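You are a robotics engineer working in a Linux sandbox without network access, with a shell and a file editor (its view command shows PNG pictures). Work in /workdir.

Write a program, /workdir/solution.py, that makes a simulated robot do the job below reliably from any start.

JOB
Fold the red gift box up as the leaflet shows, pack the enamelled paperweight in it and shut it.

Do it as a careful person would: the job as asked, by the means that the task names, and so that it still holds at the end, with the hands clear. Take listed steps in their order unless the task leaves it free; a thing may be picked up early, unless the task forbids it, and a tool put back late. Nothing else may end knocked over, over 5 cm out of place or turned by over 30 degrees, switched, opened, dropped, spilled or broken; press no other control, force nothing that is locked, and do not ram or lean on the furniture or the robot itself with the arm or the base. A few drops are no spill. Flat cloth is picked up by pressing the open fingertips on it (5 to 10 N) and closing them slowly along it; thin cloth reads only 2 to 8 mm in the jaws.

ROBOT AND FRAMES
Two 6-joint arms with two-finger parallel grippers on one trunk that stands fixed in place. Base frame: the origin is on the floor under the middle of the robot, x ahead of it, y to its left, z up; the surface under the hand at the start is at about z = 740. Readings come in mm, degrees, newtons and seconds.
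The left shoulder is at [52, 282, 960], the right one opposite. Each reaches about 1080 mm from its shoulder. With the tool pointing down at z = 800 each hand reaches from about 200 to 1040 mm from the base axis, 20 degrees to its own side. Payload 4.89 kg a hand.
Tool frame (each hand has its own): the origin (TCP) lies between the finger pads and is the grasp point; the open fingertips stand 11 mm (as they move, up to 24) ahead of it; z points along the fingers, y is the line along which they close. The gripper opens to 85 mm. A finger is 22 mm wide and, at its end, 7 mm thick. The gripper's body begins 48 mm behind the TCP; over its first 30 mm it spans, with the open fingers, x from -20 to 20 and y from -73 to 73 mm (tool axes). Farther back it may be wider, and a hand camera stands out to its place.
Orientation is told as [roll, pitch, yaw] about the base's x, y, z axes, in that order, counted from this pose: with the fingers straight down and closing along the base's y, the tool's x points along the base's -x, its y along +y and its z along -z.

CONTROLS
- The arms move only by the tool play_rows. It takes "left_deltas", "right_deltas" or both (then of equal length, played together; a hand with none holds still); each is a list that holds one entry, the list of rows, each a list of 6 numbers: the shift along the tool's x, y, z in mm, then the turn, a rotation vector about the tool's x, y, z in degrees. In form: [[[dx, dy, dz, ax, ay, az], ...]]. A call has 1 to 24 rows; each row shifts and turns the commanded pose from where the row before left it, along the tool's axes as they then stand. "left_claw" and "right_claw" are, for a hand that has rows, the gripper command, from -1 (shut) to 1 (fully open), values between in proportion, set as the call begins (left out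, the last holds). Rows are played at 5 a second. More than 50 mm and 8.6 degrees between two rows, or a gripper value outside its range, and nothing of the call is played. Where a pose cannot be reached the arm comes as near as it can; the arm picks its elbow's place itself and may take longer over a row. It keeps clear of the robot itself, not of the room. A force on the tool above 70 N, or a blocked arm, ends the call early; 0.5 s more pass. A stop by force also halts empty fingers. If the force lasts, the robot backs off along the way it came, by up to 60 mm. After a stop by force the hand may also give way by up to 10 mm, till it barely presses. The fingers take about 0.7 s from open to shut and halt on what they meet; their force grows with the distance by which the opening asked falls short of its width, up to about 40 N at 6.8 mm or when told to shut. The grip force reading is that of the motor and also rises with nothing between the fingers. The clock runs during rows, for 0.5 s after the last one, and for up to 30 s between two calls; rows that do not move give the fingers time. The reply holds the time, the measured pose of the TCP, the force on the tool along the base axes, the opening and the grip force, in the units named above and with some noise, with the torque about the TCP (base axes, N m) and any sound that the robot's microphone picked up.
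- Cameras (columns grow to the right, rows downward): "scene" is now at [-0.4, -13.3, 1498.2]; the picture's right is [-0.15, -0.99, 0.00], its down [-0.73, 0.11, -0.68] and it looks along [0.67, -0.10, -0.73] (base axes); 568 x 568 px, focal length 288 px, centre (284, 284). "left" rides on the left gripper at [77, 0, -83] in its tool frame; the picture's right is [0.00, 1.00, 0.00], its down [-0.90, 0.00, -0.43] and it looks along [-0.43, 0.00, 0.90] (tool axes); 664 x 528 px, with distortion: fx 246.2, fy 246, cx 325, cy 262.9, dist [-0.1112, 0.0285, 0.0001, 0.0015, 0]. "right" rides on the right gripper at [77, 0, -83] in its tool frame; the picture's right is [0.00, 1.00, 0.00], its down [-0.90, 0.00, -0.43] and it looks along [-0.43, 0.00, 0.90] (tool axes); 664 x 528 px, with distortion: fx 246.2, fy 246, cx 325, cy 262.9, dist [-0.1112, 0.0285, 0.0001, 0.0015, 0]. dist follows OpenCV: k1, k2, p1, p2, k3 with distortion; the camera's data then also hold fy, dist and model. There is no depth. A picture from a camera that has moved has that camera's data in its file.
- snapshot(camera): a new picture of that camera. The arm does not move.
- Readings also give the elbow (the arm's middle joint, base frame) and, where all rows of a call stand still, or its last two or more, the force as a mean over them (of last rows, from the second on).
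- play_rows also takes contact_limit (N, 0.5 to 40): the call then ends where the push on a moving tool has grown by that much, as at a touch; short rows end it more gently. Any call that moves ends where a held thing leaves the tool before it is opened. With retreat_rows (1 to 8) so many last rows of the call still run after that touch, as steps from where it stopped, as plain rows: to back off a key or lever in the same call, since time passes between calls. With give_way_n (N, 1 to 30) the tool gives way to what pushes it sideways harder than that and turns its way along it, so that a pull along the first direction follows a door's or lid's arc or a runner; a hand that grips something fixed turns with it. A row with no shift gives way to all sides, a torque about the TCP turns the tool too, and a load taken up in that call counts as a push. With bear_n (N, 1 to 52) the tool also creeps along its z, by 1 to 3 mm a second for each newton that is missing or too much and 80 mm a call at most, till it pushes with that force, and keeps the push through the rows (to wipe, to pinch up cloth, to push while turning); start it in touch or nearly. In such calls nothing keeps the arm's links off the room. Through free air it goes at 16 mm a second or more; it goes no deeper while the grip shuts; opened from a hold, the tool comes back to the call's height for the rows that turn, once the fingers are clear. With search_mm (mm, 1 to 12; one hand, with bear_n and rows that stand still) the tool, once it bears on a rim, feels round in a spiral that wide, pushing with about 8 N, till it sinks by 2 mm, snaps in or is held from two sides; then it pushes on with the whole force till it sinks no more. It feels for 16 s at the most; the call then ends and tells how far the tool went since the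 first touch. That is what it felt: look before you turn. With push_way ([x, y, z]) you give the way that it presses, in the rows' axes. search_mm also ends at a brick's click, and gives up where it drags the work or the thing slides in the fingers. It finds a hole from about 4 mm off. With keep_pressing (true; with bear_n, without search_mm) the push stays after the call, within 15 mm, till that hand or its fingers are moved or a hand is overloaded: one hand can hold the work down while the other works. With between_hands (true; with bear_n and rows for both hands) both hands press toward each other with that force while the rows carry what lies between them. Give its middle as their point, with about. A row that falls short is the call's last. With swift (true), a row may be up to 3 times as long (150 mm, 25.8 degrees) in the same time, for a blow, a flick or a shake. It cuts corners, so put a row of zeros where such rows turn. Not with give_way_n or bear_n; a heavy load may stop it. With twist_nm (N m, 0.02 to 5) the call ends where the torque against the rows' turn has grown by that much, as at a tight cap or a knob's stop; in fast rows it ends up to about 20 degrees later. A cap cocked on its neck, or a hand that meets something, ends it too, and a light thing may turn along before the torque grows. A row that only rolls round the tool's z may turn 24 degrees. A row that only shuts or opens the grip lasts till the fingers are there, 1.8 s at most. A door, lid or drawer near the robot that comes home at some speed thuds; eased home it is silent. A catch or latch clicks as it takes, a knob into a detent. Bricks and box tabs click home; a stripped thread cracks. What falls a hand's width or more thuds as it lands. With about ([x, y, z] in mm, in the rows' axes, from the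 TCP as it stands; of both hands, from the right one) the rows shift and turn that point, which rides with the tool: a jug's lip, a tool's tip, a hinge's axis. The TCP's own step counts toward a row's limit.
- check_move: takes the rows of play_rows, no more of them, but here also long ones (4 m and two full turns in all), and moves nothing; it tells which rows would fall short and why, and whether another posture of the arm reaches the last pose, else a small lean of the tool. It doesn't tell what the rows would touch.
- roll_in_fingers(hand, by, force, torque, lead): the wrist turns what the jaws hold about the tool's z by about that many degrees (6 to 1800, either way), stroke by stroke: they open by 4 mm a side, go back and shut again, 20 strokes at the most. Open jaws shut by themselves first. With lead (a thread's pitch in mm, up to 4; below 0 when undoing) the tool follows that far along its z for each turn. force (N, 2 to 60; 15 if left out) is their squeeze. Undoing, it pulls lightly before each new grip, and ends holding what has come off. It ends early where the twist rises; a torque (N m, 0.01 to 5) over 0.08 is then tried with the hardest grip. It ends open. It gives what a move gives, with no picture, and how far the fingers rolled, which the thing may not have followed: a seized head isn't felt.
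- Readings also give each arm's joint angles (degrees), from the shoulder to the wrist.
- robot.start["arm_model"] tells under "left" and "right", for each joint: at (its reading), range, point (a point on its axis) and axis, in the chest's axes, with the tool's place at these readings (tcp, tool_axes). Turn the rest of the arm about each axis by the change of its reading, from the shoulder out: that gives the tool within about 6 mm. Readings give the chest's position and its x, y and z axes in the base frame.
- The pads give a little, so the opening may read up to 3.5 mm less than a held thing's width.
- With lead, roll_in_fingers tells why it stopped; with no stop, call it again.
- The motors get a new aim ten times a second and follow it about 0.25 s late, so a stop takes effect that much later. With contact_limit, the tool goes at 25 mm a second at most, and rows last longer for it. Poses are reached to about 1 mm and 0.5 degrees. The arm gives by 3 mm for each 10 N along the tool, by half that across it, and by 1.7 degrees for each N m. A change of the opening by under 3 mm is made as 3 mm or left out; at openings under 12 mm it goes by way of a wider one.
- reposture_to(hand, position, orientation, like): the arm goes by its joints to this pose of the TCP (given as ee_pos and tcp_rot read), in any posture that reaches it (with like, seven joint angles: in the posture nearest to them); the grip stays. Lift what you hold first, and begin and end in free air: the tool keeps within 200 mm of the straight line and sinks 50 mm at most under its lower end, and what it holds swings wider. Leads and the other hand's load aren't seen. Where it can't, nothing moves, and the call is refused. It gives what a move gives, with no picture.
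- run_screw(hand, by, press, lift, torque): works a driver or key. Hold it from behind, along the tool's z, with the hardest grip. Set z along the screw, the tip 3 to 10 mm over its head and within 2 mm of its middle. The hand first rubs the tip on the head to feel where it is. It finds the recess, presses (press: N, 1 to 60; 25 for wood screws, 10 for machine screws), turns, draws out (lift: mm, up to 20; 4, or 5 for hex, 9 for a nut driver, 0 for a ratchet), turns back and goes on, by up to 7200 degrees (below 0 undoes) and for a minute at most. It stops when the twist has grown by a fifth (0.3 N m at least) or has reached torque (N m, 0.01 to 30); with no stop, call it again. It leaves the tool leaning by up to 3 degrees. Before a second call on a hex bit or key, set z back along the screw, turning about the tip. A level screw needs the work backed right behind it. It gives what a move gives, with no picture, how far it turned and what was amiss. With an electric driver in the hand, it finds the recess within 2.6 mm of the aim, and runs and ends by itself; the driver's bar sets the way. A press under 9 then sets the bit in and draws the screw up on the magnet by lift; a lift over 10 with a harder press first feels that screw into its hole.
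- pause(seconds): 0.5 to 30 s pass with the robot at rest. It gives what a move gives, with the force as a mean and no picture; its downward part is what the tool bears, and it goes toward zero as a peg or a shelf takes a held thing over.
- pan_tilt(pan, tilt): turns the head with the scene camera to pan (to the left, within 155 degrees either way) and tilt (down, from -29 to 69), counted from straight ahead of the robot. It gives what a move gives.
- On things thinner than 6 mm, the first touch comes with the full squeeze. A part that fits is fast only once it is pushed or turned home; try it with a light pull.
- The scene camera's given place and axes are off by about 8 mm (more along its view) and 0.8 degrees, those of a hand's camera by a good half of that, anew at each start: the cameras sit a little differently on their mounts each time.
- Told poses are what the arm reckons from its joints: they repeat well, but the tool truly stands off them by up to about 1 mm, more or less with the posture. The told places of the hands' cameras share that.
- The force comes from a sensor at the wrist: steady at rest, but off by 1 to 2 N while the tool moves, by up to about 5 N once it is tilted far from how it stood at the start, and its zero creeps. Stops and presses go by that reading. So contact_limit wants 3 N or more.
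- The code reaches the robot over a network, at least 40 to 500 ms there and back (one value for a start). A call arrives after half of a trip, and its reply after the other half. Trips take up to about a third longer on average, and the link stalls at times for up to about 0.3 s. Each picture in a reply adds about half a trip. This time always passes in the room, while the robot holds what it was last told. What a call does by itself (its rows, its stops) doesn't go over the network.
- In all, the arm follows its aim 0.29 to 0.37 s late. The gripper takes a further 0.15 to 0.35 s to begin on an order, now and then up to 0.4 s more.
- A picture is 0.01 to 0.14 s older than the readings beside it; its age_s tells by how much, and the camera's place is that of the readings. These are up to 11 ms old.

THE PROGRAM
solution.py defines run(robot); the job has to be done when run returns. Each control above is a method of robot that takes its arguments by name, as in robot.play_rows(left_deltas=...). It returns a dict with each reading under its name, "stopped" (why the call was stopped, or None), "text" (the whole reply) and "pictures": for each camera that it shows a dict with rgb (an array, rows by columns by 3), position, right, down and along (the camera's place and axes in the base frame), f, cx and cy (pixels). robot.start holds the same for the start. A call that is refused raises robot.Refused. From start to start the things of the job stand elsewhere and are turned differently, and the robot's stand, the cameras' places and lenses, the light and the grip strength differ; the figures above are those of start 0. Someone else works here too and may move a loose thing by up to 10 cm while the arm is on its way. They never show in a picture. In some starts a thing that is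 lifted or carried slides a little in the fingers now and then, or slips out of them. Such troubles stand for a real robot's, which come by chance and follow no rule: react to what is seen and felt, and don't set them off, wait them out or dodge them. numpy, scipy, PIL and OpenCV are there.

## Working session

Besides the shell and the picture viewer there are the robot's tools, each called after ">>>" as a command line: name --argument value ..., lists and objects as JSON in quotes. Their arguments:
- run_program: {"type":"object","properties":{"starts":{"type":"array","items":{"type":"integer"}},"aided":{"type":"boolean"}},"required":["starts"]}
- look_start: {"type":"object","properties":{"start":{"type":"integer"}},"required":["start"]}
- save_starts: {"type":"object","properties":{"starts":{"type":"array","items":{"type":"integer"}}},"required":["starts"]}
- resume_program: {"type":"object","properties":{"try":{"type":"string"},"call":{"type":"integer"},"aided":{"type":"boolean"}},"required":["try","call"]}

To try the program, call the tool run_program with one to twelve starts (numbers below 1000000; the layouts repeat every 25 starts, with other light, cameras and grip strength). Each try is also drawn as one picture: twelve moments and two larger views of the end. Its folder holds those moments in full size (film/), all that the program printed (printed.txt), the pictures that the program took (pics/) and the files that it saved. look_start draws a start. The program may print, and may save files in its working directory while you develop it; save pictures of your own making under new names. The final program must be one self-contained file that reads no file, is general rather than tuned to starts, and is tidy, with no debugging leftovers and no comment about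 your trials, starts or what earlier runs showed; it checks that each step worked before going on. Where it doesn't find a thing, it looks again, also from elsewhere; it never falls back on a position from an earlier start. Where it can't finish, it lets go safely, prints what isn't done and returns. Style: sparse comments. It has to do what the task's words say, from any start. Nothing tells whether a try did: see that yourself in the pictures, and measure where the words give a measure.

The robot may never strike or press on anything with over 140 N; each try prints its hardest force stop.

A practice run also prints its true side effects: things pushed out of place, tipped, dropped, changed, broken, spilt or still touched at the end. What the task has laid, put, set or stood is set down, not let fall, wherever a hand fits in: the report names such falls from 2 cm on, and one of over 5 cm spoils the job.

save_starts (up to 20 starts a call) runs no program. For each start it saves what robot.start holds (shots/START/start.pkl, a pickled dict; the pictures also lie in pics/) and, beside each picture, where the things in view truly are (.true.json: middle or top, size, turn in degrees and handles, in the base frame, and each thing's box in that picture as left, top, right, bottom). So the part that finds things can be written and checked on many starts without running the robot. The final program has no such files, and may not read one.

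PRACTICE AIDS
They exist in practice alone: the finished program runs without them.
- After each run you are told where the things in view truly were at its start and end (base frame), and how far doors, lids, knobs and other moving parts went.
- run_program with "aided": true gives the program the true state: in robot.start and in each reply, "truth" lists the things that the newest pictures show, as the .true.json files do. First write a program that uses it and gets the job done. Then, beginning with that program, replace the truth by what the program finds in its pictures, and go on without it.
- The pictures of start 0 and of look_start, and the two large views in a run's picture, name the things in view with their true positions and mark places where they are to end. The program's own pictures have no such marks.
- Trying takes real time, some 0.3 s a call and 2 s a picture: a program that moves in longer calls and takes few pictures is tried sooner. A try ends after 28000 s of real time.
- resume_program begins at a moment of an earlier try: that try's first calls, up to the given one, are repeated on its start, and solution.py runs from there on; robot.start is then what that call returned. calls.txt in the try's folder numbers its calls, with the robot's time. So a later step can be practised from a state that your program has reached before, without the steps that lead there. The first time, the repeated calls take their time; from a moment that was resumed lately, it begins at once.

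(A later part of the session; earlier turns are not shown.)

View /workdir/tmp/a.png

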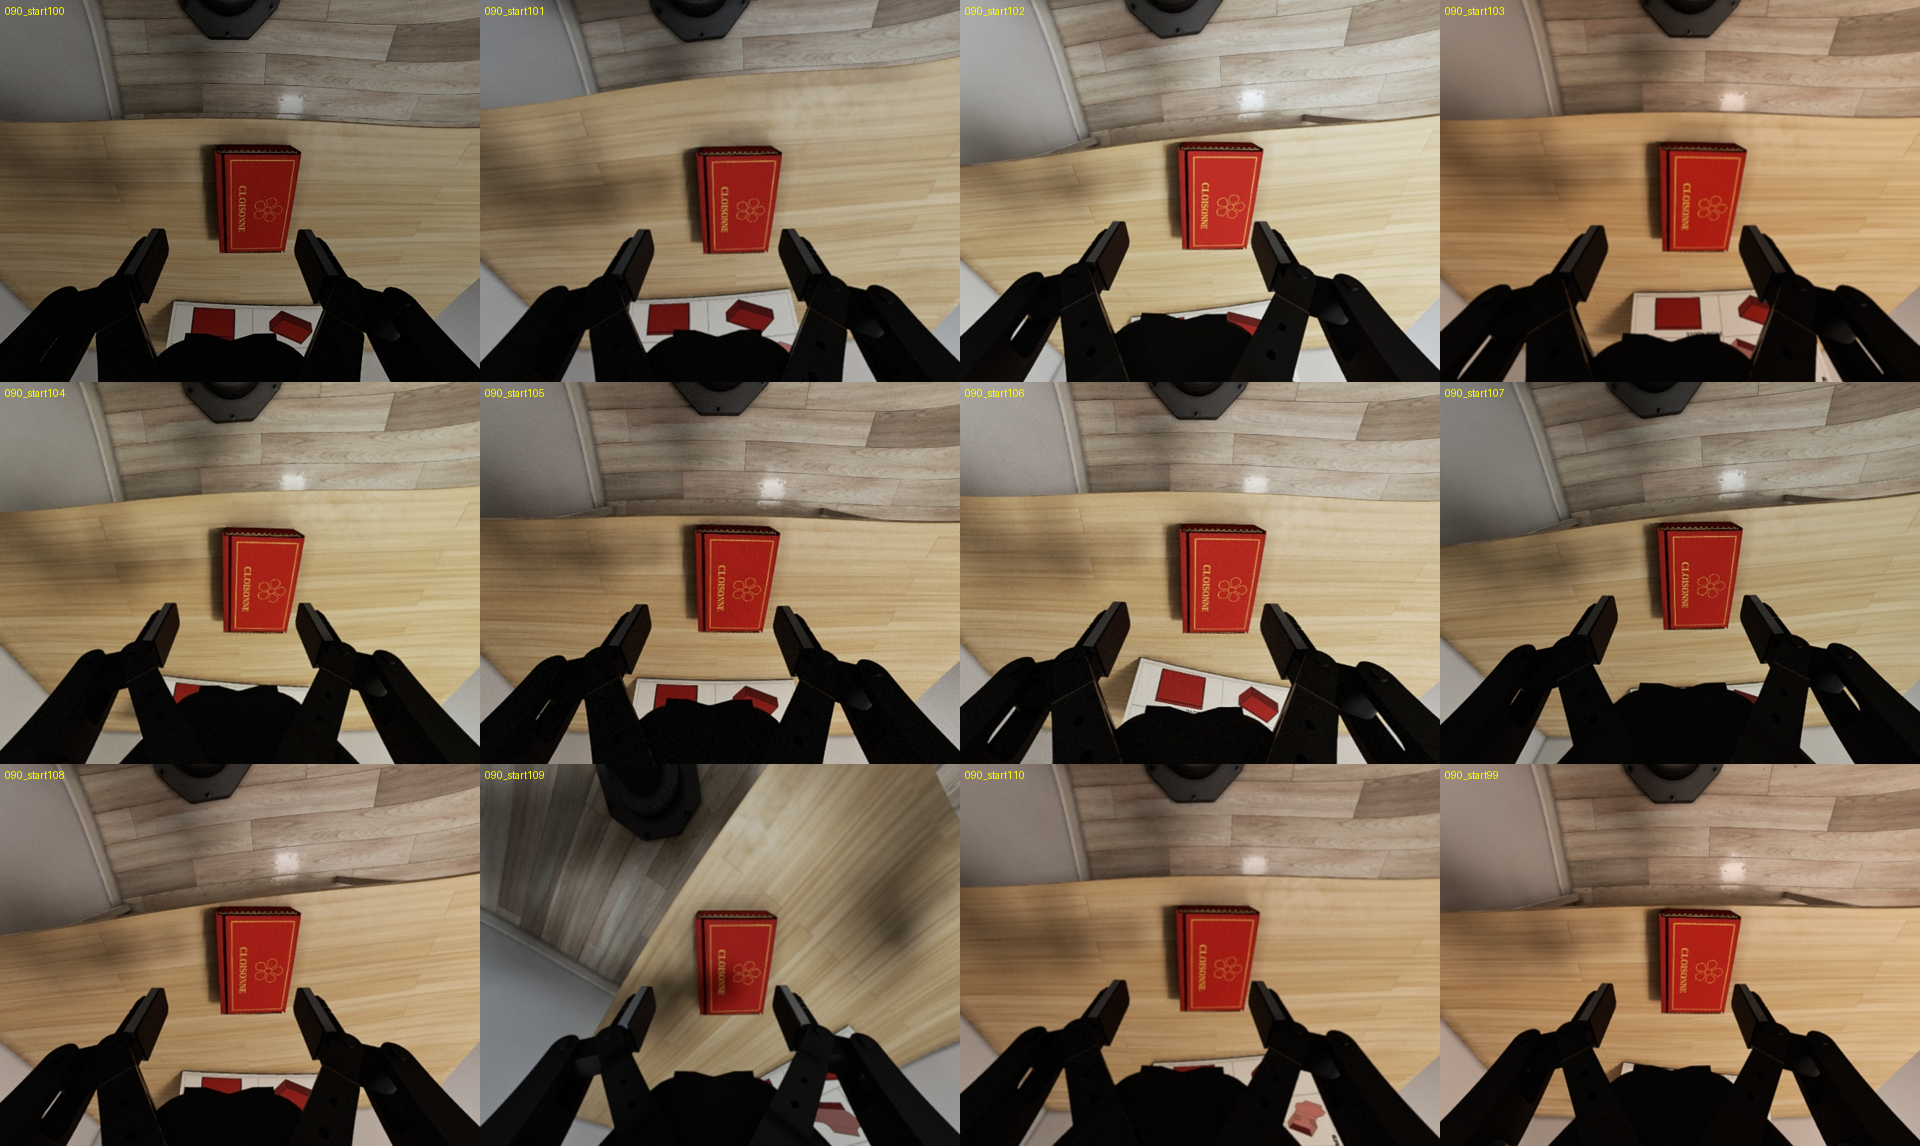

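>>> run_program --starts '[111,112,113,114,115,116,117,118,119,120,121,122]'

```text
start 111: the program ran to its end; ended at 911 s after 456 calls; force stops 0; side effects: none; picture: runs/091_start111/film.png
truly, at the start (base frame, mm): red gift box middle [495.0, 101.0, 741.0], turned -11.0 degrees; enamelled paperweight middle [499.0, -238.0, 751.0], turned 11.0 degrees; red gift box inside top [496.0, 102.0, 743.0], turned -11.0 degrees; red gift box back wall middle [510.0, 178.0, 741.0], turned to -0.0 degrees (shut 90.0, open 0.0); red gift box right back ear middle [621.0, 156.0, 741.0], turned to 0.0 degrees (shut 90.0, open 0.0); red gift box lid middle [523.0, 249.0, 741.0], turned to -0.0 degrees (shut 90.0, open 0.0); red gift box right side middle [607.0, 80.0, 741.0], turned to 0.0 degrees (shut 90.0, open 0.0); red gift box right lid wing middle [624.0, 233.0, 741.0], turned to 0.0 degrees (shut 90.0, open 0.0); red gift box front wall middle [481.0, 24.0, 741.0], turned to -0.0 degrees (shut 90.0, open 0.0); red gift box left back ear middle [399.0, 198.0, 741.0], turned to 0.0 degrees (shut 90.0, open 0.0); red gift box left side middle [384.0, 122.0, 741.0], turned to 0.0 degrees (shut 90.0, open 0.0); red gift box lid flap middle [536.0, 317.0, 741.0], turned to 0.0 degrees (shut 90.0, open 0.0); red gift box left lid wing middle [423.0, 271.0, 741.0], turned to 0.0 degrees (shut 90.0, open 0.0); red gift box right front ear middle [592.0, 1.0, 741.0], turned to -0.0 degrees (shut 90.0, open 0.0); red gift box wall top middle [476.0, -1.0, 741.0], turned to -0.0 degrees (shut 90.0, open 0.0); red gift box inner wall middle [472.0, -25.0, 741.0], turned to -0.0 degrees (shut 90.0, open 0.0)
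truly, at the end (base frame, mm): red gift box middle [495.0, 100.0, 741.0], turned -11.0 degrees; enamelled paperweight middle [496.0, 99.0, 754.0], turned -10.0 degrees; red gift box inside top [496.0, 102.0, 743.0], turned -11.0 degrees; red gift box left back ear middle [440.0, 166.0, 763.0], turned to 89.4 degrees (shut 90.0, open 0.0); red gift box back wall middle [507.0, 157.0, 763.0], turned to 87.0 degrees (shut 90.0, open 0.0); red gift box left lid wing middle [412.0, 122.0, 769.0], turned to 92.6 degrees (shut 90.0, open 0.0); red gift box lid middle [497.0, 107.0, 785.0], turned to 92.5 degrees (shut 90.0, open 0.0); red gift box left side middle [405.0, 119.0, 763.0], turned to 89.0 degrees (shut 90.0, open 0.0); red gift box right back ear middle [572.0, 140.0, 763.0], turned to 89.3 degrees (shut 90.0, open 0.0); red gift box wall top middle [485.0, 48.0, 785.0], turned to 81.8 degrees (shut 90.0, open 0.0); red gift box left front ear middle [421.0, 61.0, 763.0], turned to 89.5 degrees (shut 90.0, open 0.0); red gift box lid flap middle [486.0, 56.0, 768.0], turned to 86.9 degrees (shut 90.0, open 0.0); red gift box right lid wing middle [581.0, 88.0, 769.0], turned to 93.0 degrees (shut 90.0, open 0.0); red gift box inner wall middle [486.0, 52.0, 764.0], turned to 97.1 degrees (shut 90.0, open 0.0); red gift box right side middle [585.0, 82.0, 763.0], turned to 89.6 degrees (shut 90.0, open 0.0); red gift box front wall middle [484.0, 45.0, 763.0], turned to 89.4 degrees (shut 90.0, open 0.0)
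truly, parts that move: red gift box back wall turns from 90 (shut) to 0 (open) degrees: -0 at the start, -0.2 to 91.4 on the way, 87 at the end; red gift box right back ear turns from 90 (shut) to 0 (open) degrees: 0 at the start, -27.9 to 156.6 on the way, 89.3 at the end; red gift box lid turns from 90 (shut) to 0 (open) degrees: -0 at the start, -2.2 to 92.5 on the way, 92.5 at the end; red gift box right side turns from 90 (shut) to 0 (open) degrees: 0 at the start, 0 to 146.5 on the way, 89.6 at the end; red gift box right lid wing turns from 90 (shut) to 0 (open) degrees: 0 at the start, -0.5 to 159.6 on the way, 93 at the end; red gift box front wall turns from 90 (shut) to 0 (open) degrees: -0 at the start, -0 to 90.7 on the way, 89.4 at the end; red gift box left back ear turns from 90 (shut) to 0 (open) degrees: 0 at the start, -29.3 to 156.8 on the way, 89.4 at the end; red gift box left side turns from 90 (shut) to 0 (open) degrees: 0 at the start, 0 to 146.9 on the way, 89 at the end
pack: the box is not seen where it should be

start 112: the program ran to its end; ended at 624 s after 364 calls; force stops 0; side effects: none; picture: runs/091_start112/film.png
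truly, at the start (base frame, mm): red gift box middle [392.0, 5.0, 741.0], turned 17.0 degrees; enamelled paperweight middle [424.0, -205.0, 751.0], turned -6.0 degrees; red gift box inside top [392.0, 6.0, 743.0], turned 17.0 degrees; box leaflet middle [702.0, 27.0, 873.0], turned -109.0 degrees; red gift box right back ear middle [477.0, 113.0, 741.0], turned to 0.0 degrees (shut 90.0, open 0.0); red gift box right side middle [500.0, 39.0, 741.0], turned to 0.0 degrees (shut 90.0, open 0.0); red gift box right lid wing middle [444.0, 182.0, 741.0], turned to 0.0 degrees (shut 90.0, open 0.0); red gift box right front ear middle [524.0, -38.0, 741.0], turned to -0.0 degrees (shut 90.0, open 0.0); red gift box inner wall middle [430.0, -117.0, 741.0], turned to -0.0 degrees (shut 90.0, open 0.0); red gift box back wall middle [369.0, 80.0, 741.0], turned to -0.0 degrees (shut 90.0, open 0.0); red gift box wall top middle [423.0, -94.0, 741.0], turned to -0.0 degrees (shut 90.0, open 0.0); red gift box lid middle [347.0, 149.0, 741.0], turned to -0.0 degrees (shut 90.0, open 0.0); red gift box front wall middle [416.0, -70.0, 741.0], turned to -0.0 degrees (shut 90.0, open 0.0); red gift box lid flap middle [327.0, 215.0, 741.0], turned to 0.0 degrees (shut 90.0, open 0.0)
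truly, at the end (base frame, mm): red gift box middle [395.0, 5.0, 741.0], turned 17.0 degrees; enamelled paperweight middle [502.0, -190.0, 751.0], turned -5.0 degrees; red gift box inside top [394.0, 7.0, 743.0], turned 17.0 degrees; red gift box lid flap middle [329.0, 215.0, 742.0], turned to 0.1 degrees (shut 90.0, open 0.0); red gift box right lid wing middle [447.0, 182.0, 742.0], turned to 0.4 degrees (shut 90.0, open 0.0); red gift box lid middle [350.0, 149.0, 742.0], turned to -0.1 degrees (shut 90.0, open 0.0); red gift box inner wall middle [433.0, -117.0, 742.0], turned to 0.4 degrees (shut 90.0, open 0.0); red gift box right back ear middle [444.0, 76.0, 764.0], turned to 90.2 degrees (shut 90.0, open 0.0); red gift box wall top middle [425.0, -94.0, 742.0], turned to -0.4 degrees (shut 90.0, open 0.0); red gift box left front ear middle [348.0, -65.0, 764.0], turned to 91.2 degrees (shut 90.0, open 0.0); red gift box back wall middle [371.0, 80.0, 742.0], turned to 0.0 degrees (shut 90.0, open 0.0); red gift box front wall middle [418.0, -70.0, 742.0], turned to 0.1 degrees (shut 90.0, open 0.0); red gift box left lid wing middle [251.0, 121.0, 742.0], turned to 0.4 degrees (shut 90.0, open 0.0); red gift box right side middle [483.0, 32.0, 763.0], turned to 87.5 degrees (shut 90.0, open 0.0)
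truly, parts that move: red gift box right back ear turns from 90 (shut) to 0 (open) degrees: 0 at the start, -27.9 to 155 on the way, 90.2 at the end; red gift box right side turns from 90 (shut) to 0 (open) degrees: 0 at the start, 0 to 146.4 on the way, 87.5 at the end; red gift box right lid wing turns from 90 (shut) to 0 (open) degrees: 0 at the start, 0 to 0.5 on the way, 0.4 at the end; red gift box right front ear turns from 90 (shut) to 0 (open) degrees: -0 at the start, -27.9 to 156.7 on the way, 91.1 at the end; red gift box inner wall turns from 90 (shut) to 0 (open) degrees: -0 at the start, -0 to 0.4 on the way, 0.4 at the end; red gift box back wall turns from 90 (shut) to 0 (open) degrees: -0 at the start, -0.1 to 0.3 on the way, 0 at the end; red gift box wall top turns from 90 (shut) to 0 (open) degrees: -0 at the start, -0.4 to -0 on the way, -0.4 at the end; red gift box lid turns from 90 (shut) to 0 (open) degrees: -0 at the start, -0.1 to 0.2 on the way, -0.1 at the end
find: the views of the blank disagree
find: the views of the blank disagree
front wall: the right hand met something on its way down
front wall: the right hand met something on its way down
front wall: the right hand met something on its way down
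front wall: the right hand met something on its way down
front wall: the right hand met something on its way down
Not done: front wall, back wall, wing+, wing-, flap, pack, shut

start 113: the program ran to its end; ended at 765 s after 443 calls; force stops 0; side effects: none; picture: runs/091_start113/film.png
truly, at the start (base frame, mm): red gift box middle [820.0, 10.0, 741.0], turned -164.0 degrees; enamelled paperweight middle [863.0, -276.0, 751.0], turned -15.0 degrees; red gift box inside top [821.0, 8.0, 743.0], turned -164.0 degrees; red gift box right front ear middle [690.0, 57.0, 741.0], turned to -0.0 degrees (shut 90.0, open 0.0); red gift box inner wall middle [786.0, 133.0, 741.0], turned to -0.0 degrees (shut 90.0, open 0.0); red gift box wall top middle [792.0, 109.0, 741.0], turned to -0.0 degrees (shut 90.0, open 0.0); red gift box front wall middle [799.0, 85.0, 741.0], turned to -0.0 degrees (shut 90.0, open 0.0); red gift box right lid wing middle [763.0, -166.0, 741.0], turned to 0.0 degrees (shut 90.0, open 0.0); red gift box right side middle [711.0, -21.0, 741.0], turned to 0.0 degrees (shut 90.0, open 0.0); red gift box right back ear middle [733.0, -95.0, 741.0], turned to 0.0 degrees (shut 90.0, open 0.0); red gift box left front ear middle [907.0, 118.0, 741.0], turned to -0.0 degrees (shut 90.0, open 0.0); red gift box lid flap middle [880.0, -202.0, 741.0], turned to 0.0 degrees (shut 90.0, open 0.0); red gift box lid middle [861.0, -136.0, 741.0], turned to -0.0 degrees (shut 90.0, open 0.0)
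truly, at the end (base frame, mm): red gift box middle [735.0, 27.0, 741.0], turned -3.0 degrees; enamelled paperweight middle [735.0, 27.0, 754.0], turned -3.0 degrees; red gift box inside top [735.0, 29.0, 743.0], turned -3.0 degrees
truly, parts that move: red gift box right front ear turns from 90 (shut) to 0 (open) degrees: -0 at the start, -27.9 to 158.6 on the way, 89.5 at the end; red gift box inner wall turns from 90 (shut) to 0 (open) degrees: -0 at the start, -0.9 to 109.9 on the way, 97.5 at the end; red gift box wall top turns from 90 (shut) to 0 (open) degrees: -0 at the start, -0.5 to 98.5 on the way, 81.4 at the end; red gift box front wall turns from 90 (shut) to 0 (open) degrees: -0 at the start, -0 to 90.8 on the way, 89.4 at the end; red gift box right lid wing turns from 90 (shut) to 0 (open) degrees: 0 at the start, 0 to 152.1 on the way, 87.4 at the end; red gift box right side turns from 90 (shut) to 0 (open) degrees: 0 at the start, 0 to 146.4 on the way, 89.4 at the end; red gift box right back ear turns from 90 (shut) to 0 (open) degrees: 0 at the start, -27.9 to 156.5 on the way, 89.3 at the end; red gift box left front ear turns from 90 (shut) to 0 (open) degrees: -0 at the start, -28.5 to 155 on the way, 89.5 at the end

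start 114: the program ran to its end; ended at 746 s after 453 calls; force stops 0; side effects: none; picture: runs/091_start114/film.png
truly, at the start (base frame, mm): red gift box middle [763.0, 113.0, 741.0], turned 28.0 degrees; enamelled paperweight middle [794.0, -257.0, 751.0], turned -36.0 degrees; red gift box inside top [762.0, 115.0, 743.0], turned 28.0 degrees; red gift box left lid wing middle [600.0, 200.0, 741.0], turned to 0.0 degrees (shut 90.0, open 0.0); red gift box left back ear middle [627.0, 128.0, 741.0], turned to 0.0 degrees (shut 90.0, open 0.0); red gift box lid flap middle [659.0, 307.0, 741.0], turned to 0.0 degrees (shut 90.0, open 0.0); red gift box lid middle [692.0, 247.0, 741.0], turned to -0.0 degrees (shut 90.0, open 0.0); red gift box left side middle [663.0, 60.0, 741.0], turned to 0.0 degrees (shut 90.0, open 0.0); red gift box back wall middle [726.0, 182.0, 741.0], turned to -0.0 degrees (shut 90.0, open 0.0); red gift box left front ear middle [701.0, -11.0, 741.0], turned to -0.0 degrees (shut 90.0, open 0.0); red gift box right lid wing middle [781.0, 297.0, 741.0], turned to 0.0 degrees (shut 90.0, open 0.0); red gift box right back ear middle [826.0, 235.0, 741.0], turned to 0.0 degrees (shut 90.0, open 0.0); red gift box front wall middle [800.0, 44.0, 741.0], turned to -0.0 degrees (shut 90.0, open 0.0); red gift box inner wall middle [823.0, 1.0, 741.0], turned to -0.0 degrees (shut 90.0, open 0.0); red gift box right side middle [863.0, 167.0, 741.0], turned to 0.0 degrees (shut 90.0, open 0.0); red gift box wall top middle [812.0, 22.0, 741.0], turned to -0.0 degrees (shut 90.0, open 0.0)
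truly, at the end (base frame, mm): red gift box middle [676.0, 71.0, 741.0], turned -2.0 degrees; enamelled paperweight middle [677.0, 71.0, 754.0], turned -2.0 degrees; red gift box inside top [676.0, 73.0, 743.0], turned -2.0 degrees; red gift box left back ear middle [611.0, 127.0, 763.0], turned to 89.3 degrees (shut 90.0, open 0.0); red gift box left lid wing middle [590.0, 79.0, 770.0], turned to 93.2 degrees (shut 90.0, open 0.0); red gift box left side middle [584.0, 75.0, 763.0], turned to 89.8 degrees (shut 90.0, open 0.0)
truly, parts that move: red gift box left lid wing turns from 90 (shut) to 0 (open) degrees: 0 at the start, 0 to 162.3 on the way, 93.2 at the end; red gift box left back ear turns from 90 (shut) to 0 (open) degrees: 0 at the start, -36.8 to 157.9 on the way, 89.3 at the end; red gift box lid flap turns from 90 (shut) to 0 (open) degrees: 0 at the start, -4.8 to 107.7 on the way, 87.3 at the end; red gift box lid turns from 90 (shut) to 0 (open) degrees: -0 at the start, -0 to 92 on the way, 92 at the end; red gift box left side turns from 90 (shut) to 0 (open) degrees: 0 at the start, 0 to 148.5 on the way, 89.8 at the end; red gift box back wall turns from 90 (shut) to 0 (open) degrees: -0 at the start, -0.1 to 91.6 on the way, 87 at the end; red gift box left front ear turns from 90 (shut) to 0 (open) degrees: -0 at the start, -36.8 to 157.7 on the way, 89.5 at the end; red gift box right lid wing turns from 90 (shut) to 0 (open) degrees: 0 at the start, 0 to 161.7 on the way, 93.2 at the end

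start 115: the program ran to its end; ended at 861 s after 441 calls; force stops 0; side effects: none; picture: runs/091_start115/film.png
truly, at the start (base frame, mm): red gift box middle [694.0, 14.0, 741.0], turned -112.0 degrees; enamelled paperweight middle [743.0, -237.0, 751.0], turned -82.0 degrees; red gift box inside top [696.0, 13.0, 743.0], turned -112.0 degrees; red gift box right side middle [653.0, -91.0, 741.0], turned to 0.0 degrees (shut 90.0, open 0.0); red gift box right front ear middle [578.0, -62.0, 741.0], turned to -0.0 degrees (shut 90.0, open 0.0); red gift box right back ear middle [725.0, -120.0, 741.0], turned to 0.0 degrees (shut 90.0, open 0.0); red gift box left front ear middle [661.0, 148.0, 741.0], turned to -0.0 degrees (shut 90.0, open 0.0); red gift box left side middle [736.0, 119.0, 741.0], turned to 0.0 degrees (shut 90.0, open 0.0); red gift box right lid wing middle [800.0, -138.0, 741.0], turned to 0.0 degrees (shut 90.0, open 0.0); red gift box left back ear middle [808.0, 90.0, 741.0], turned to 0.0 degrees (shut 90.0, open 0.0); red gift box front wall middle [622.0, 43.0, 741.0], turned to -0.0 degrees (shut 90.0, open 0.0); red gift box wall top middle [599.0, 52.0, 741.0], turned to -0.0 degrees (shut 90.0, open 0.0); red gift box inner wall middle [576.0, 61.0, 741.0], turned to 0.0 degrees (shut 90.0, open 0.0); red gift box back wall middle [767.0, -15.0, 741.0], turned to -0.0 degrees (shut 90.0, open 0.0); red gift box left lid wing middle [875.0, 53.0, 741.0], turned to 0.0 degrees (shut 90.0, open 0.0); red gift box lid middle [835.0, -42.0, 741.0], turned to -0.0 degrees (shut 90.0, open 0.0)
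truly, at the end (base frame, mm): red gift box middle [700.0, 10.0, 741.0], turned -2.0 degrees; enamelled paperweight middle [700.0, 10.0, 754.0], turned -2.0 degrees; red gift box inside top [700.0, 11.0, 743.0], turned -2.0 degrees
truly, parts that move: red gift box right side turns from 90 (shut) to 0 (open) degrees: 0 at the start, 0 to 146.2 on the way, 89 at the end; red gift box right front ear turns from 90 (shut) to 0 (open) degrees: -0 at the start, -27.9 to 157.4 on the way, 89.5 at the end; red gift box right back ear turns from 90 (shut) to 0 (open) degrees: 0 at the start, -27.9 to 158.3 on the way, 89.4 at the end; red gift box left front ear turns from 90 (shut) to 0 (open) degrees: -0 at the start, -30.5 to 156.7 on the way, 89.5 at the end; red gift box left side turns from 90 (shut) to 0 (open) degrees: 0 at the start, 0 to 147.1 on the way, 89.7 at the end; red gift box right lid wing turns from 90 (shut) to 0 (open) degrees: 0 at the start, 0 to 161.5 on the way, 93.5 at the end; red gift box left back ear turns from 90 (shut) to 0 (open) degrees: 0 at the start, -30.4 to 158 on the way, 89.3 at the end; red gift box front wall turns from 90 (shut) to 0 (open) degrees: -0 at the start, -0.1 to 90.8 on the way, 89.4 at the end

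start 116: the program ran to its end; ended at 896 s after 462 calls; force stops 0; side effects: none; picture: runs/091_start116/film.png
truly, at the start (base frame, mm): red gift box middle [815.0, 127.0, 741.0], turned 56.0 degrees; enamelled paperweight middle [882.0, -199.0, 751.0], turned 125.0 degrees; red gift box inside top [813.0, 128.0, 743.0], turned 56.0 degrees; red gift box lid flap middle [631.0, 248.0, 741.0], turned to 0.0 degrees (shut 90.0, open 0.0); red gift box lid middle [689.0, 210.0, 741.0], turned to -0.0 degrees (shut 90.0, open 0.0); red gift box left lid wing middle [630.0, 126.0, 741.0], turned to 0.0 degrees (shut 90.0, open 0.0); red gift box right lid wing middle [743.0, 297.0, 741.0], turned to 0.0 degrees (shut 90.0, open 0.0); red gift box back wall middle [749.0, 170.0, 741.0], turned to -0.0 degrees (shut 90.0, open 0.0); red gift box left back ear middle [688.0, 75.0, 741.0], turned to 0.0 degrees (shut 90.0, open 0.0); red gift box right back ear middle [812.0, 264.0, 741.0], turned to 0.0 degrees (shut 90.0, open 0.0); red gift box left side middle [752.0, 32.0, 741.0], turned to 0.0 degrees (shut 90.0, open 0.0); red gift box right side middle [877.0, 221.0, 741.0], turned to 0.0 degrees (shut 90.0, open 0.0)
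truly, at the end (base frame, mm): red gift box middle [732.0, 50.0, 741.0], turned -9.0 degrees; enamelled paperweight middle [731.0, 50.0, 754.0], turned 172.0 degrees; red gift box inside top [732.0, 52.0, 743.0], turned -9.0 degrees
truly, parts that move: red gift box lid flap turns from 90 (shut) to 0 (open) degrees: 0 at the start, -4.5 to 102.6 on the way, 87.3 at the end; red gift box lid turns from 90 (shut) to 0 (open) degrees: -0 at the start, -2.5 to 92 on the way, 92 at the end; red gift box left lid wing turns from 90 (shut) to 0 (open) degrees: 0 at the start, 0 to 160.6 on the way, 91.5 at the end; red gift box right lid wing turns from 90 (shut) to 0 (open) degrees: 0 at the start, -0.2 to 162.6 on the way, 94 at the end; red gift box back wall turns from 90 (shut) to 0 (open) degrees: -0 at the start, -0.3 to 90.6 on the way, 87 at the end; red gift box left back ear turns from 90 (shut) to 0 (open) degrees: 0 at the start, -27.9 to 156.8 on the way, 89.3 at the end; red gift box right back ear turns from 90 (shut) to 0 (open) degrees: 0 at the start, -23.8 to 157.8 on the way, 89.3 at the end; red gift box left side turns from 90 (shut) to 0 (open) degrees: 0 at the start, 0 to 146.4 on the way, 90 at the end

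start 117: the program ran to its end; ended at 1040 s after 528 calls; force stops 0; side effects: none; picture: runs/091_start117/film.png
truly, at the start (base frame, mm): red gift box middle [361.0, 124.0, 741.0], turned -38.0 degrees; enamelled paperweight middle [399.0, -149.0, 751.0], turned 18.0 degrees; red gift box inside top [362.0, 125.0, 743.0], turned -38.0 degrees; red gift box lid flap middle [497.0, 296.0, 741.0], turned to 0.0 degrees (shut 90.0, open 0.0); red gift box lid middle [455.0, 243.0, 741.0], turned to -0.0 degrees (shut 90.0, open 0.0); red gift box right lid wing middle [536.0, 181.0, 741.0], turned to 0.0 degrees (shut 90.0, open 0.0); red gift box back wall middle [409.0, 185.0, 741.0], turned to -0.0 degrees (shut 90.0, open 0.0); red gift box left lid wing middle [376.0, 308.0, 741.0], turned to 0.0 degrees (shut 90.0, open 0.0); box leaflet middle [703.0, 72.0, 873.0], turned -75.0 degrees; red gift box right back ear middle [497.0, 115.0, 741.0], turned to 0.0 degrees (shut 90.0, open 0.0); red gift box right front ear middle [399.0, -9.0, 741.0], turned to -0.0 degrees (shut 90.0, open 0.0); red gift box left back ear middle [320.0, 255.0, 741.0], turned to 0.0 degrees (shut 90.0, open 0.0); red gift box right side middle [449.0, 54.0, 741.0], turned to 0.0 degrees (shut 90.0, open 0.0); red gift box left side middle [272.0, 194.0, 741.0], turned to 0.0 degrees (shut 90.0, open 0.0); red gift box front wall middle [312.0, 63.0, 741.0], turned to -0.0 degrees (shut 90.0, open 0.0); red gift box wall top middle [297.0, 43.0, 741.0], turned to -0.0 degrees (shut 90.0, open 0.0)
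truly, at the end (base frame, mm): red gift box middle [472.0, 334.0, 741.0], turned -1.0 degrees; enamelled paperweight middle [469.0, 334.0, 754.0], turned -1.0 degrees; red gift box inside top [472.0, 336.0, 743.0], turned -1.0 degrees; red gift box lid middle [472.0, 341.0, 785.0], turned to 92.7 degrees (shut 90.0, open 0.0); red gift box wall top middle [471.0, 281.0, 785.0], turned to 85.2 degrees (shut 90.0, open 0.0); red gift box left lid wing middle [386.0, 341.0, 769.0], turned to 91.8 degrees (shut 90.0, open 0.0); red gift box left back ear middle [406.0, 389.0, 763.0], turned to 89.3 degrees (shut 90.0, open 0.0); red gift box back wall middle [474.0, 392.0, 763.0], turned to 87.0 degrees (shut 90.0, open 0.0); red gift box left side middle [381.0, 336.0, 763.0], turned to 89.8 degrees (shut 90.0, open 0.0); red gift box lid flap middle [471.0, 289.0, 768.0], turned to 86.7 degrees (shut 90.0, open 0.0); red gift box left front ear middle [407.0, 282.0, 763.0], turned to 89.5 degrees (shut 90.0, open 0.0); red gift box inner wall middle [471.0, 284.0, 764.0], turned to 93.8 degrees (shut 90.0, open 0.0); red gift box front wall middle [471.0, 277.0, 763.0], turned to 89.3 degrees (shut 90.0, open 0.0); red gift box right back ear middle [541.0, 386.0, 763.0], turned to 89.3 degrees (shut 90.0, open 0.0); red gift box right lid wing middle [560.0, 337.0, 769.0], turned to 89.2 degrees (shut 90.0, open 0.0); red gift box right side middle [564.0, 332.0, 763.0], turned to 89.8 degrees (shut 90.0, open 0.0)
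truly, parts that move: red gift box lid flap turns from 90 (shut) to 0 (open) degrees: 0 at the start, -3.9 to 111.1 on the way, 86.7 at the end; red gift box lid turns from 90 (shut) to 0 (open) degrees: -0 at the start, -2.7 to 92.7 on the way, 92.7 at the end; red gift box right lid wing turns from 90 (shut) to 0 (open) degrees: 0 at the start, 0 to 163.4 on the way, 89.2 at the end; red gift box back wall turns from 90 (shut) to 0 (open) degrees: -0 at the start, -0.4 to 90.7 on the way, 87 at the end; red gift box left lid wing turns from 90 (shut) to 0 (open) degrees: 0 at the start, -0.3 to 158.1 on the way, 91.8 at the end; red gift box right back ear turns from 90 (shut) to 0 (open) degrees: 0 at the start, -26.3 to 155.8 on the way, 89.3 at the end; red gift box right front ear turns from 90 (shut) to 0 (open) degrees: -0 at the start, -26.3 to 154.7 on the way, 89.5 at the end; red gift box left back ear turns from 90 (shut) to 0 (open) degrees: 0 at the start, -40.6 to 159.3 on the way, 89.3 at the end

start 118: the program ran to its end; ended at 858 s after 447 calls; force stops 0; side effects: none; picture: runs/091_start118/film.png
truly, at the start (base frame, mm): red gift box middle [446.0, 128.0, 741.0], turned -37.0 degrees; enamelled paperweight middle [544.0, -141.0, 751.0], turned -38.0 degrees; red gift box inside top [447.0, 130.0, 743.0], turned -37.0 degrees; red gift box lid flap middle [578.0, 304.0, 741.0], turned to 0.0 degrees (shut 90.0, open 0.0); red gift box right lid wing middle [620.0, 190.0, 741.0], turned to 0.0 degrees (shut 90.0, open 0.0); box leaflet middle [822.0, 110.0, 873.0], turned -102.0 degrees; red gift box lid middle [537.0, 249.0, 741.0], turned to -0.0 degrees (shut 90.0, open 0.0); red gift box right front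 ear middle [488.0, -4.0, 741.0], turned to -0.0 degrees (shut 90.0, open 0.0); red gift box left lid wing middle [456.0, 313.0, 741.0], turned to 0.0 degrees (shut 90.0, open 0.0); red gift box right back ear middle [583.0, 122.0, 741.0], turned to 0.0 degrees (shut 90.0, open 0.0); red gift box back wall middle [493.0, 191.0, 741.0], turned to -0.0 degrees (shut 90.0, open 0.0); red gift box right side middle [537.0, 60.0, 741.0], turned to 0.0 degrees (shut 90.0, open 0.0); red gift box left back ear middle [402.0, 258.0, 741.0], turned to 0.0 degrees (shut 90.0, open 0.0); red gift box inner wall middle [369.0, 26.0, 741.0], turned to -0.0 degrees (shut 90.0, open 0.0); red gift box wall top middle [384.0, 46.0, 741.0], turned to -0.0 degrees (shut 90.0, open 0.0); red gift box front wall middle [399.0, 66.0, 741.0], turned to -0.0 degrees (shut 90.0, open 0.0)
truly, at the end (base frame, mm): red gift box middle [531.0, 146.0, 741.0], turned -1.0 degrees; enamelled paperweight middle [531.0, 148.0, 754.0], turned -1.0 degrees; red gift box inside top [531.0, 148.0, 743.0], turned -1.0 degrees; red gift box left back ear middle [466.0, 201.0, 763.0], turned to 89.4 degrees (shut 90.0, open 0.0); red gift box back wall middle [533.0, 204.0, 763.0], turned to 87.0 degrees (shut 90.0, open 0.0); red gift box left lid wing middle [446.0, 153.0, 770.0], turned to 94.4 degrees (shut 90.0, open 0.0); red gift box lid middle [531.0, 153.0, 785.0], turned to 92.3 degrees (shut 90.0, open 0.0); red gift box left side middle [440.0, 149.0, 763.0], turned to 90.6 degrees (shut 90.0, open 0.0); red gift box right back ear middle [600.0, 198.0, 763.0], turned to 89.3 degrees (shut 90.0, open 0.0); red gift box wall top middle [530.0, 93.0, 785.0], turned to 82.0 degrees (shut 90.0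, open 0.0); red gift box left front ear middle [466.0, 94.0, 763.0], turned to 89.6 degrees (shut 90.0, open 0.0); red gift box lid flap middle [530.0, 101.0, 768.0], turned to 87.1 degrees (shut 90.0, open 0.0); red gift box right lid wing middle [617.0, 148.0, 770.0], turned to 94.3 degrees (shut 90.0, open 0.0); red gift box inner wall middle [530.0, 96.0, 764.0], turned to 97.0 degrees (shut 90.0, open 0.0); red gift box right side middle [623.0, 144.0, 763.0], turned to 89.4 degrees (shut 90.0, open 0.0); red gift box front wall middle [530.0, 89.0, 763.0], turned to 89.4 degrees (shut 90.0, open 0.0)
truly, parts that move: red gift box lid flap turns from 90 (shut) to 0 (open) degrees: 0 at the start, -5.3 to 113.2 on the way, 87.1 at the end; red gift box right lid wing turns from 90 (shut) to 0 (open) degrees: 0 at the start, 0 to 162.3 on the way, 94.3 at the end; red gift box lid turns from 90 (shut) to 0 (open) degrees: -0 at the start, -4.7 to 92.3 on the way, 92.3 at the end; red gift box right front ear turns from 90 (shut) to 0 (open) degrees: -0 at the start, -26.4 to 159.6 on the way, 89.5 at the end; red gift box left lid wing turns from 90 (shut) to 0 (open) degrees: 0 at the start, -0.6 to 162.5 on the way, 94.4 at the end; red gift box right back ear turns from 90 (shut) to 0 (open) degrees: 0 at the start, -26.3 to 155.9 on the way, 89.3 at the end; red gift box back wall turns from 90 (shut) to 0 (open) degrees: -0 at the start, -0.1 to 91.4 on the way, 87 at the end; red gift box right side turns from 90 (shut) to 0 (open) degrees: 0 at the start, 0 to 145.4 on the way, 89.4 at the end

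start 119: the program ran to its end; ended at 911 s after 454 calls; force stops 0; side effects: none; picture: runs/091_start119/film.png
truly, at the start (base frame, mm): red gift box middle [794.0, -18.0, 741.0], turned -52.0 degrees; enamelled paperweight middle [849.0, -283.0, 751.0], turned -122.0 degrees; red gift box inside top [795.0, -17.0, 743.0], turned -52.0 degrees; red gift box left front ear middle [661.0, 23.0, 741.0], turned to -0.0 degrees (shut 90.0, open 0.0); red gift box left side middle [725.0, 72.0, 741.0], turned to 0.0 degrees (shut 90.0, open 0.0); red gift box left back ear middle [787.0, 119.0, 741.0], turned to 0.0 degrees (shut 90.0, open 0.0); red gift box front wall middle [732.0, -66.0, 741.0], turned to -0.0 degrees (shut 90.0, open 0.0); red gift box wall top middle [712.0, -81.0, 741.0], turned to -0.0 degrees (shut 90.0, open 0.0); red gift box inner wall middle [693.0, -96.0, 741.0], turned to -0.0 degrees (shut 90.0, open 0.0); red gift box left lid wing middle [853.0, 157.0, 741.0], turned to 0.0 degrees (shut 90.0, open 0.0); red gift box back wall middle [856.0, 30.0, 741.0], turned to -0.0 degrees (shut 90.0, open 0.0); red gift box right front ear middle [799.0, -156.0, 741.0], turned to -0.0 degrees (shut 90.0, open 0.0); red gift box lid middle [914.0, 74.0, 741.0], turned to -0.0 degrees (shut 90.0, open 0.0)
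truly, at the end (base frame, mm): red gift box middle [696.0, 79.0, 741.0], turned -11.0 degrees; enamelled paperweight middle [699.0, 80.0, 754.0], turned 169.0 degrees; red gift box inside top [697.0, 81.0, 743.0], turned -11.0 degrees; red gift box left back ear middle [641.0, 145.0, 763.0], turned to 89.3 degrees (shut 90.0, open 0.0); red gift box left lid wing middle [612.0, 100.0, 770.0], turned to 92.4 degrees (shut 90.0, open 0.0); red gift box left side middle [606.0, 97.0, 763.0], turned to 89.8 degrees (shut 90.0, open 0.0)
truly, parts that move: red gift box left front ear turns from 90 (shut) to 0 (open) degrees: -0 at the start, -27.8 to 159.9 on the way, 89.5 at the end; red gift box left side turns from 90 (shut) to 0 (open) degrees: 0 at the start, 0 to 145.9 on the way, 89.8 at the end; red gift box left back ear turns from 90 (shut) to 0 (open) degrees: 0 at the start, -27.8 to 157.1 on the way, 89.3 at the end; red gift box front wall turns from 90 (shut) to 0 (open) degrees: -0 at the start, -0 to 90.7 on the way, 89.4 at the end; red gift box wall top turns from 90 (shut) to 0 (open) degrees: -0 at the start, -0.5 to 98.5 on the way, 81.7 at the end; red gift box inner wall turns from 90 (shut) to 0 (open) degrees: -0 at the start, -0.8 to 107.5 on the way, 97.2 at the end; red gift box left lid wing turns from 90 (shut) to 0 (open) degrees: 0 at the start, 0 to 159.1 on the way, 92.4 at the end; red gift box back wall turns from 90 (shut) to 0 (open) degrees: -0 at the start, -0.1 to 90.8 on the way, 86.9 at the end

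start 120: the program ran to its end; ended at 905 s after 509 calls; force stops 0; side effects: none; picture: runs/091_start120/film.png
truly, at the start (base frame, mm): red gift box middle [745.0, 104.0, 741.0], turned -21.0 degrees; enamelled paperweight middle [791.0, -202.0, 751.0], turned 82.0 degrees; red gift box inside top [746.0, 106.0, 743.0], turned -21.0 degrees; red gift box left lid wing middle [705.0, 285.0, 741.0], turned to 0.0 degrees (shut 90.0, open 0.0); red gift box lid flap middle [825.0, 309.0, 741.0], turned to 0.0 degrees (shut 90.0, open 0.0); red gift box lid middle [800.0, 245.0, 741.0], turned to -0.0 degrees (shut 90.0, open 0.0); red gift box left back ear middle [668.0, 218.0, 741.0], turned to 0.0 degrees (shut 90.0, open 0.0); red gift box back wall middle [774.0, 177.0, 741.0], turned to -0.0 degrees (shut 90.0, open 0.0); red gift box left side middle [640.0, 145.0, 741.0], turned to 0.0 degrees (shut 90.0, open 0.0); red gift box right lid wing middle [897.0, 211.0, 741.0], turned to 0.0 degrees (shut 90.0, open 0.0); red gift box right back ear middle [879.0, 136.0, 741.0], turned to 0.0 degrees (shut 90.0, open 0.0); red gift box left front ear middle [611.0, 70.0, 741.0], turned to -0.0 degrees (shut 90.0, open 0.0); red gift box right side middle [851.0, 63.0, 741.0], turned to 0.0 degrees (shut 90.0, open 0.0); red gift box front wall middle [717.0, 31.0, 741.0], turned to -0.0 degrees (shut 90.0, open 0.0); red gift box wall top middle [708.0, 8.0, 741.0], turned to -0.0 degrees (shut 90.0, open 0.0); red gift box inner wall middle [699.0, -15.0, 741.0], turned to -0.0 degrees (shut 90.0, open 0.0)
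truly, at the end (base frame, mm): red gift box middle [674.0, 69.0, 741.0], turned 2.0 degrees; enamelled paperweight middle [672.0, 68.0, 754.0], turned 3.0 degrees; red gift box inside top [673.0, 71.0, 743.0], turned 2.0 degrees; red gift box left back ear middle [604.0, 120.0, 763.0], turned to 89.3 degrees (shut 90.0, open 0.0); red gift box left lid wing middle [587.0, 70.0, 770.0], turned to 91.6 degrees (shut 90.0, open 0.0); red gift box left side middle [582.0, 65.0, 763.0], turned to 89.6 degrees (shut 90.0, open 0.0); red gift box back wall middle [671.0, 127.0, 763.0], turned to 86.9 degrees (shut 90.0, open 0.0)
truly, parts that move: red gift box left lid wing turns from 90 (shut) to 0 (open) degrees: 0 at the start, -0.4 to 158.7 on the way, 91.6 at the end; red gift box lid flap turns from 90 (shut) to 0 (open) degrees: 0 at the start, -7.2 to 102.9 on the way, 87.5 at the end; red gift box lid turns from 90 (shut) to 0 (open) degrees: -0 at the start, -3.6 to 91.7 on the way, 91.7 at the end; red gift box left back ear turns from 90 (shut) to 0 (open) degrees: 0 at the start, -40.4 to 155.9 on the way, 89.3 at the end; red gift box back wall turns from 90 (shut) to 0 (open) degrees: -0 at the start, -0.1 to 91.5 on the way, 86.9 at the end; red gift box left side turns from 90 (shut) to 0 (open) degrees: 0 at the start, 0 to 149.4 on the way, 89.6 at the end; red gift box right lid wing turns from 90 (shut) to 0 (open) degrees: 0 at the start, -0.1 to 149.2 on the way, 88.3 at the end; red gift box right back ear turns from 90 (shut) to 0 (open) degrees: 0 at the start, -25.3 to 158.7 on the way, 89.4 at the end
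back ear+: the back ear+ stands at only 0 degrees
pack: stopped in row 6 (right hand): the held thing left the tool; the commanded pose is now the measured one

start 121: the program ran to its end; ended at 779 s after 458 calls; force stops 0; side effects: none; picture: runs/091_start121/film.png
truly, at the start (base frame, mm): red gift box middle [860.0, 49.0, 741.0], turned 129.0 degrees; enamelled paperweight middle [837.0, -333.0, 751.0], turned 128.0 degrees; red gift box inside top [859.0, 48.0, 743.0], turned 129.0 degrees; red gift box right side middle [789.0, 137.0, 741.0], turned to 0.0 degrees (shut 90.0, open 0.0); red gift box right back ear middle [729.0, 88.0, 741.0], turned to 0.0 degrees (shut 90.0, open 0.0); red gift box right front ear middle [852.0, 187.0, 741.0], turned to -0.0 degrees (shut 90.0, open 0.0); red gift box right lid wing middle [676.0, 32.0, 741.0], turned to 0.0 degrees (shut 90.0, open 0.0); red gift box lid flap middle [689.0, -89.0, 741.0], turned to 0.0 degrees (shut 90.0, open 0.0); red gift box back wall middle [799.0, 0.0, 741.0], turned to -0.0 degrees (shut 90.0, open 0.0); red gift box front wall middle [921.0, 98.0, 741.0], turned to -0.0 degrees (shut 90.0, open 0.0); red gift box lid middle [743.0, -46.0, 741.0], turned to -0.0 degrees (shut 90.0, open 0.0); red gift box left lid wing middle [805.0, -127.0, 741.0], turned to 0.0 degrees (shut 90.0, open 0.0); red gift box wall top middle [941.0, 114.0, 741.0], turned to -0.0 degrees (shut 90.0, open 0.0); red gift box inner wall middle [960.0, 129.0, 741.0], turned to -0.0 degrees (shut 90.0, open 0.0)
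truly, at the end (base frame, mm): red gift box middle [734.0, 27.0, 741.0], turned -3.0 degrees; enamelled paperweight middle [735.0, 28.0, 754.0], turned 177.0 degrees; red gift box inside top [734.0, 29.0, 743.0], turned -3.0 degrees
truly, parts that move: red gift box right side turns from 90 (shut) to 0 (open) degrees: 0 at the start, 0 to 148.6 on the way, 89.3 at the end; red gift box right back ear turns from 90 (shut) to 0 (open) degrees: 0 at the start, -37.2 to 156.4 on the way, 89.3 at the end; red gift box right front ear turns from 90 (shut) to 0 (open) degrees: -0 at the start, -37.3 to 156 on the way, 89.5 at the end; red gift box right lid wing turns from 90 (shut) to 0 (open) degrees: 0 at the start, 0 to 153.6 on the way, 88.8 at the end; red gift box lid flap turns from 90 (shut) to 0 (open) degrees: 0 at the start, -7.3 to 101.9 on the way, 87.4 at the end; red gift box back wall turns from 90 (shut) to 0 (open) degrees: -0 at the start, -0.3 to 90.6 on the way, 86.9 at the end; red gift box front wall turns from 90 (shut) to 0 (open) degrees: -0 at the start, -0 to 90.6 on the way, 89.4 at the end; red gift box lid turns from 90 (shut) to 0 (open) degrees: -0 at the start, -3.4 to 91.9 on the way, 91.9 at the end

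start 122: the program ran to its end; ended at 827 s after 452 calls; force stops 0; side effects: none; picture: runs/091_start122/film.png
truly, at the start (base frame, mm): red gift box middle [743.0, -82.0, 741.0], turned -174.0 degrees; enamelled paperweight middle [684.0, -392.0, 751.0], turned 135.0 degrees; red gift box inside top [743.0, -84.0, 743.0], turned -174.0 degrees; red gift box right front ear middle [622.0, -14.0, 741.0], turned to -0.0 degrees (shut 90.0, open 0.0); red gift box inner wall middle [730.0, 45.0, 741.0], turned to -0.0 degrees (shut 90.0, open 0.0); red gift box wall top middle [732.0, 21.0, 741.0], turned to -0.0 degrees (shut 90.0, open 0.0); red gift box front wall middle [735.0, -4.0, 741.0], turned to -0.0 degrees (shut 90.0, open 0.0); red gift box right side middle [631.0, -94.0, 741.0], turned to 0.0 degrees (shut 90.0, open 0.0); red gift box left front ear middle [847.0, 10.0, 741.0], turned to -0.0 degrees (shut 90.0, open 0.0); red gift box right back ear middle [639.0, -171.0, 741.0], turned to 0.0 degrees (shut 90.0, open 0.0); red gift box back wall middle [752.0, -160.0, 741.0], turned to -0.0 degrees (shut 90.0, open 0.0); red gift box left side middle [856.0, -70.0, 741.0], turned to 0.0 degrees (shut 90.0, open 0.0); red gift box right lid wing middle [658.0, -246.0, 741.0], turned to 0.0 degrees (shut 90.0, open 0.0); red gift box lid flap middle [767.0, -301.0, 741.0], turned to 0.0 degrees (shut 90.0, open 0.0); red gift box left back ear middle [864.0, -147.0, 741.0], turned to 0.0 degrees (shut 90.0, open 0.0); red gift box lid middle [759.0, -232.0, 741.0], turned to -0.0 degrees (shut 90.0, open 0.0)
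truly, at the end (base frame, mm): red gift box middle [686.0, -32.0, 741.0], turned 2.0 degrees; enamelled paperweight middle [688.0, -30.0, 754.0], turned -178.0 degrees; red gift box inside top [686.0, -30.0, 743.0], turned 2.0 degrees; red gift box left front ear middle [623.0, -88.0, 763.0], turned to 89.5 degrees (shut 90.0, open 0.0)
truly, parts that move: red gift box right front ear turns from 90 (shut) to 0 (open) degrees: -0 at the start, -27.9 to 157.4 on the way, 89.5 at the end; red gift box inner wall turns from 90 (shut) to 0 (open) degrees: -0 at the start, -1 to 109.1 on the way, 96.9 at the end; red gift box wall top turns from 90 (shut) to 0 (open) degrees: -0 at the start, -0.5 to 98.6 on the way, 82.1 at the end; red gift box front wall turns from 90 (shut) to 0 (open) degrees: -0 at the start, -0.1 to 90.7 on the way, 89.4 at the end; red gift box right side turns from 90 (shut) to 0 (open) degrees: 0 at the start, 0 to 146.5 on the way, 89.2 at the end; red gift box left front ear turns from 90 (shut) to 0 (open) degrees: -0 at the start, -27.9 to 155.8 on the way, 89.5 at the end; red gift box right back ear turns from 90 (shut) to 0 (open) degrees: 0 at the start, -27.9 to 156.3 on the way, 89.3 at the end; red gift box back wall turns from 90 (shut) to 0 (open) degrees: -0 at the start, -0.1 to 91 on the way, 86.9 at the end
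```

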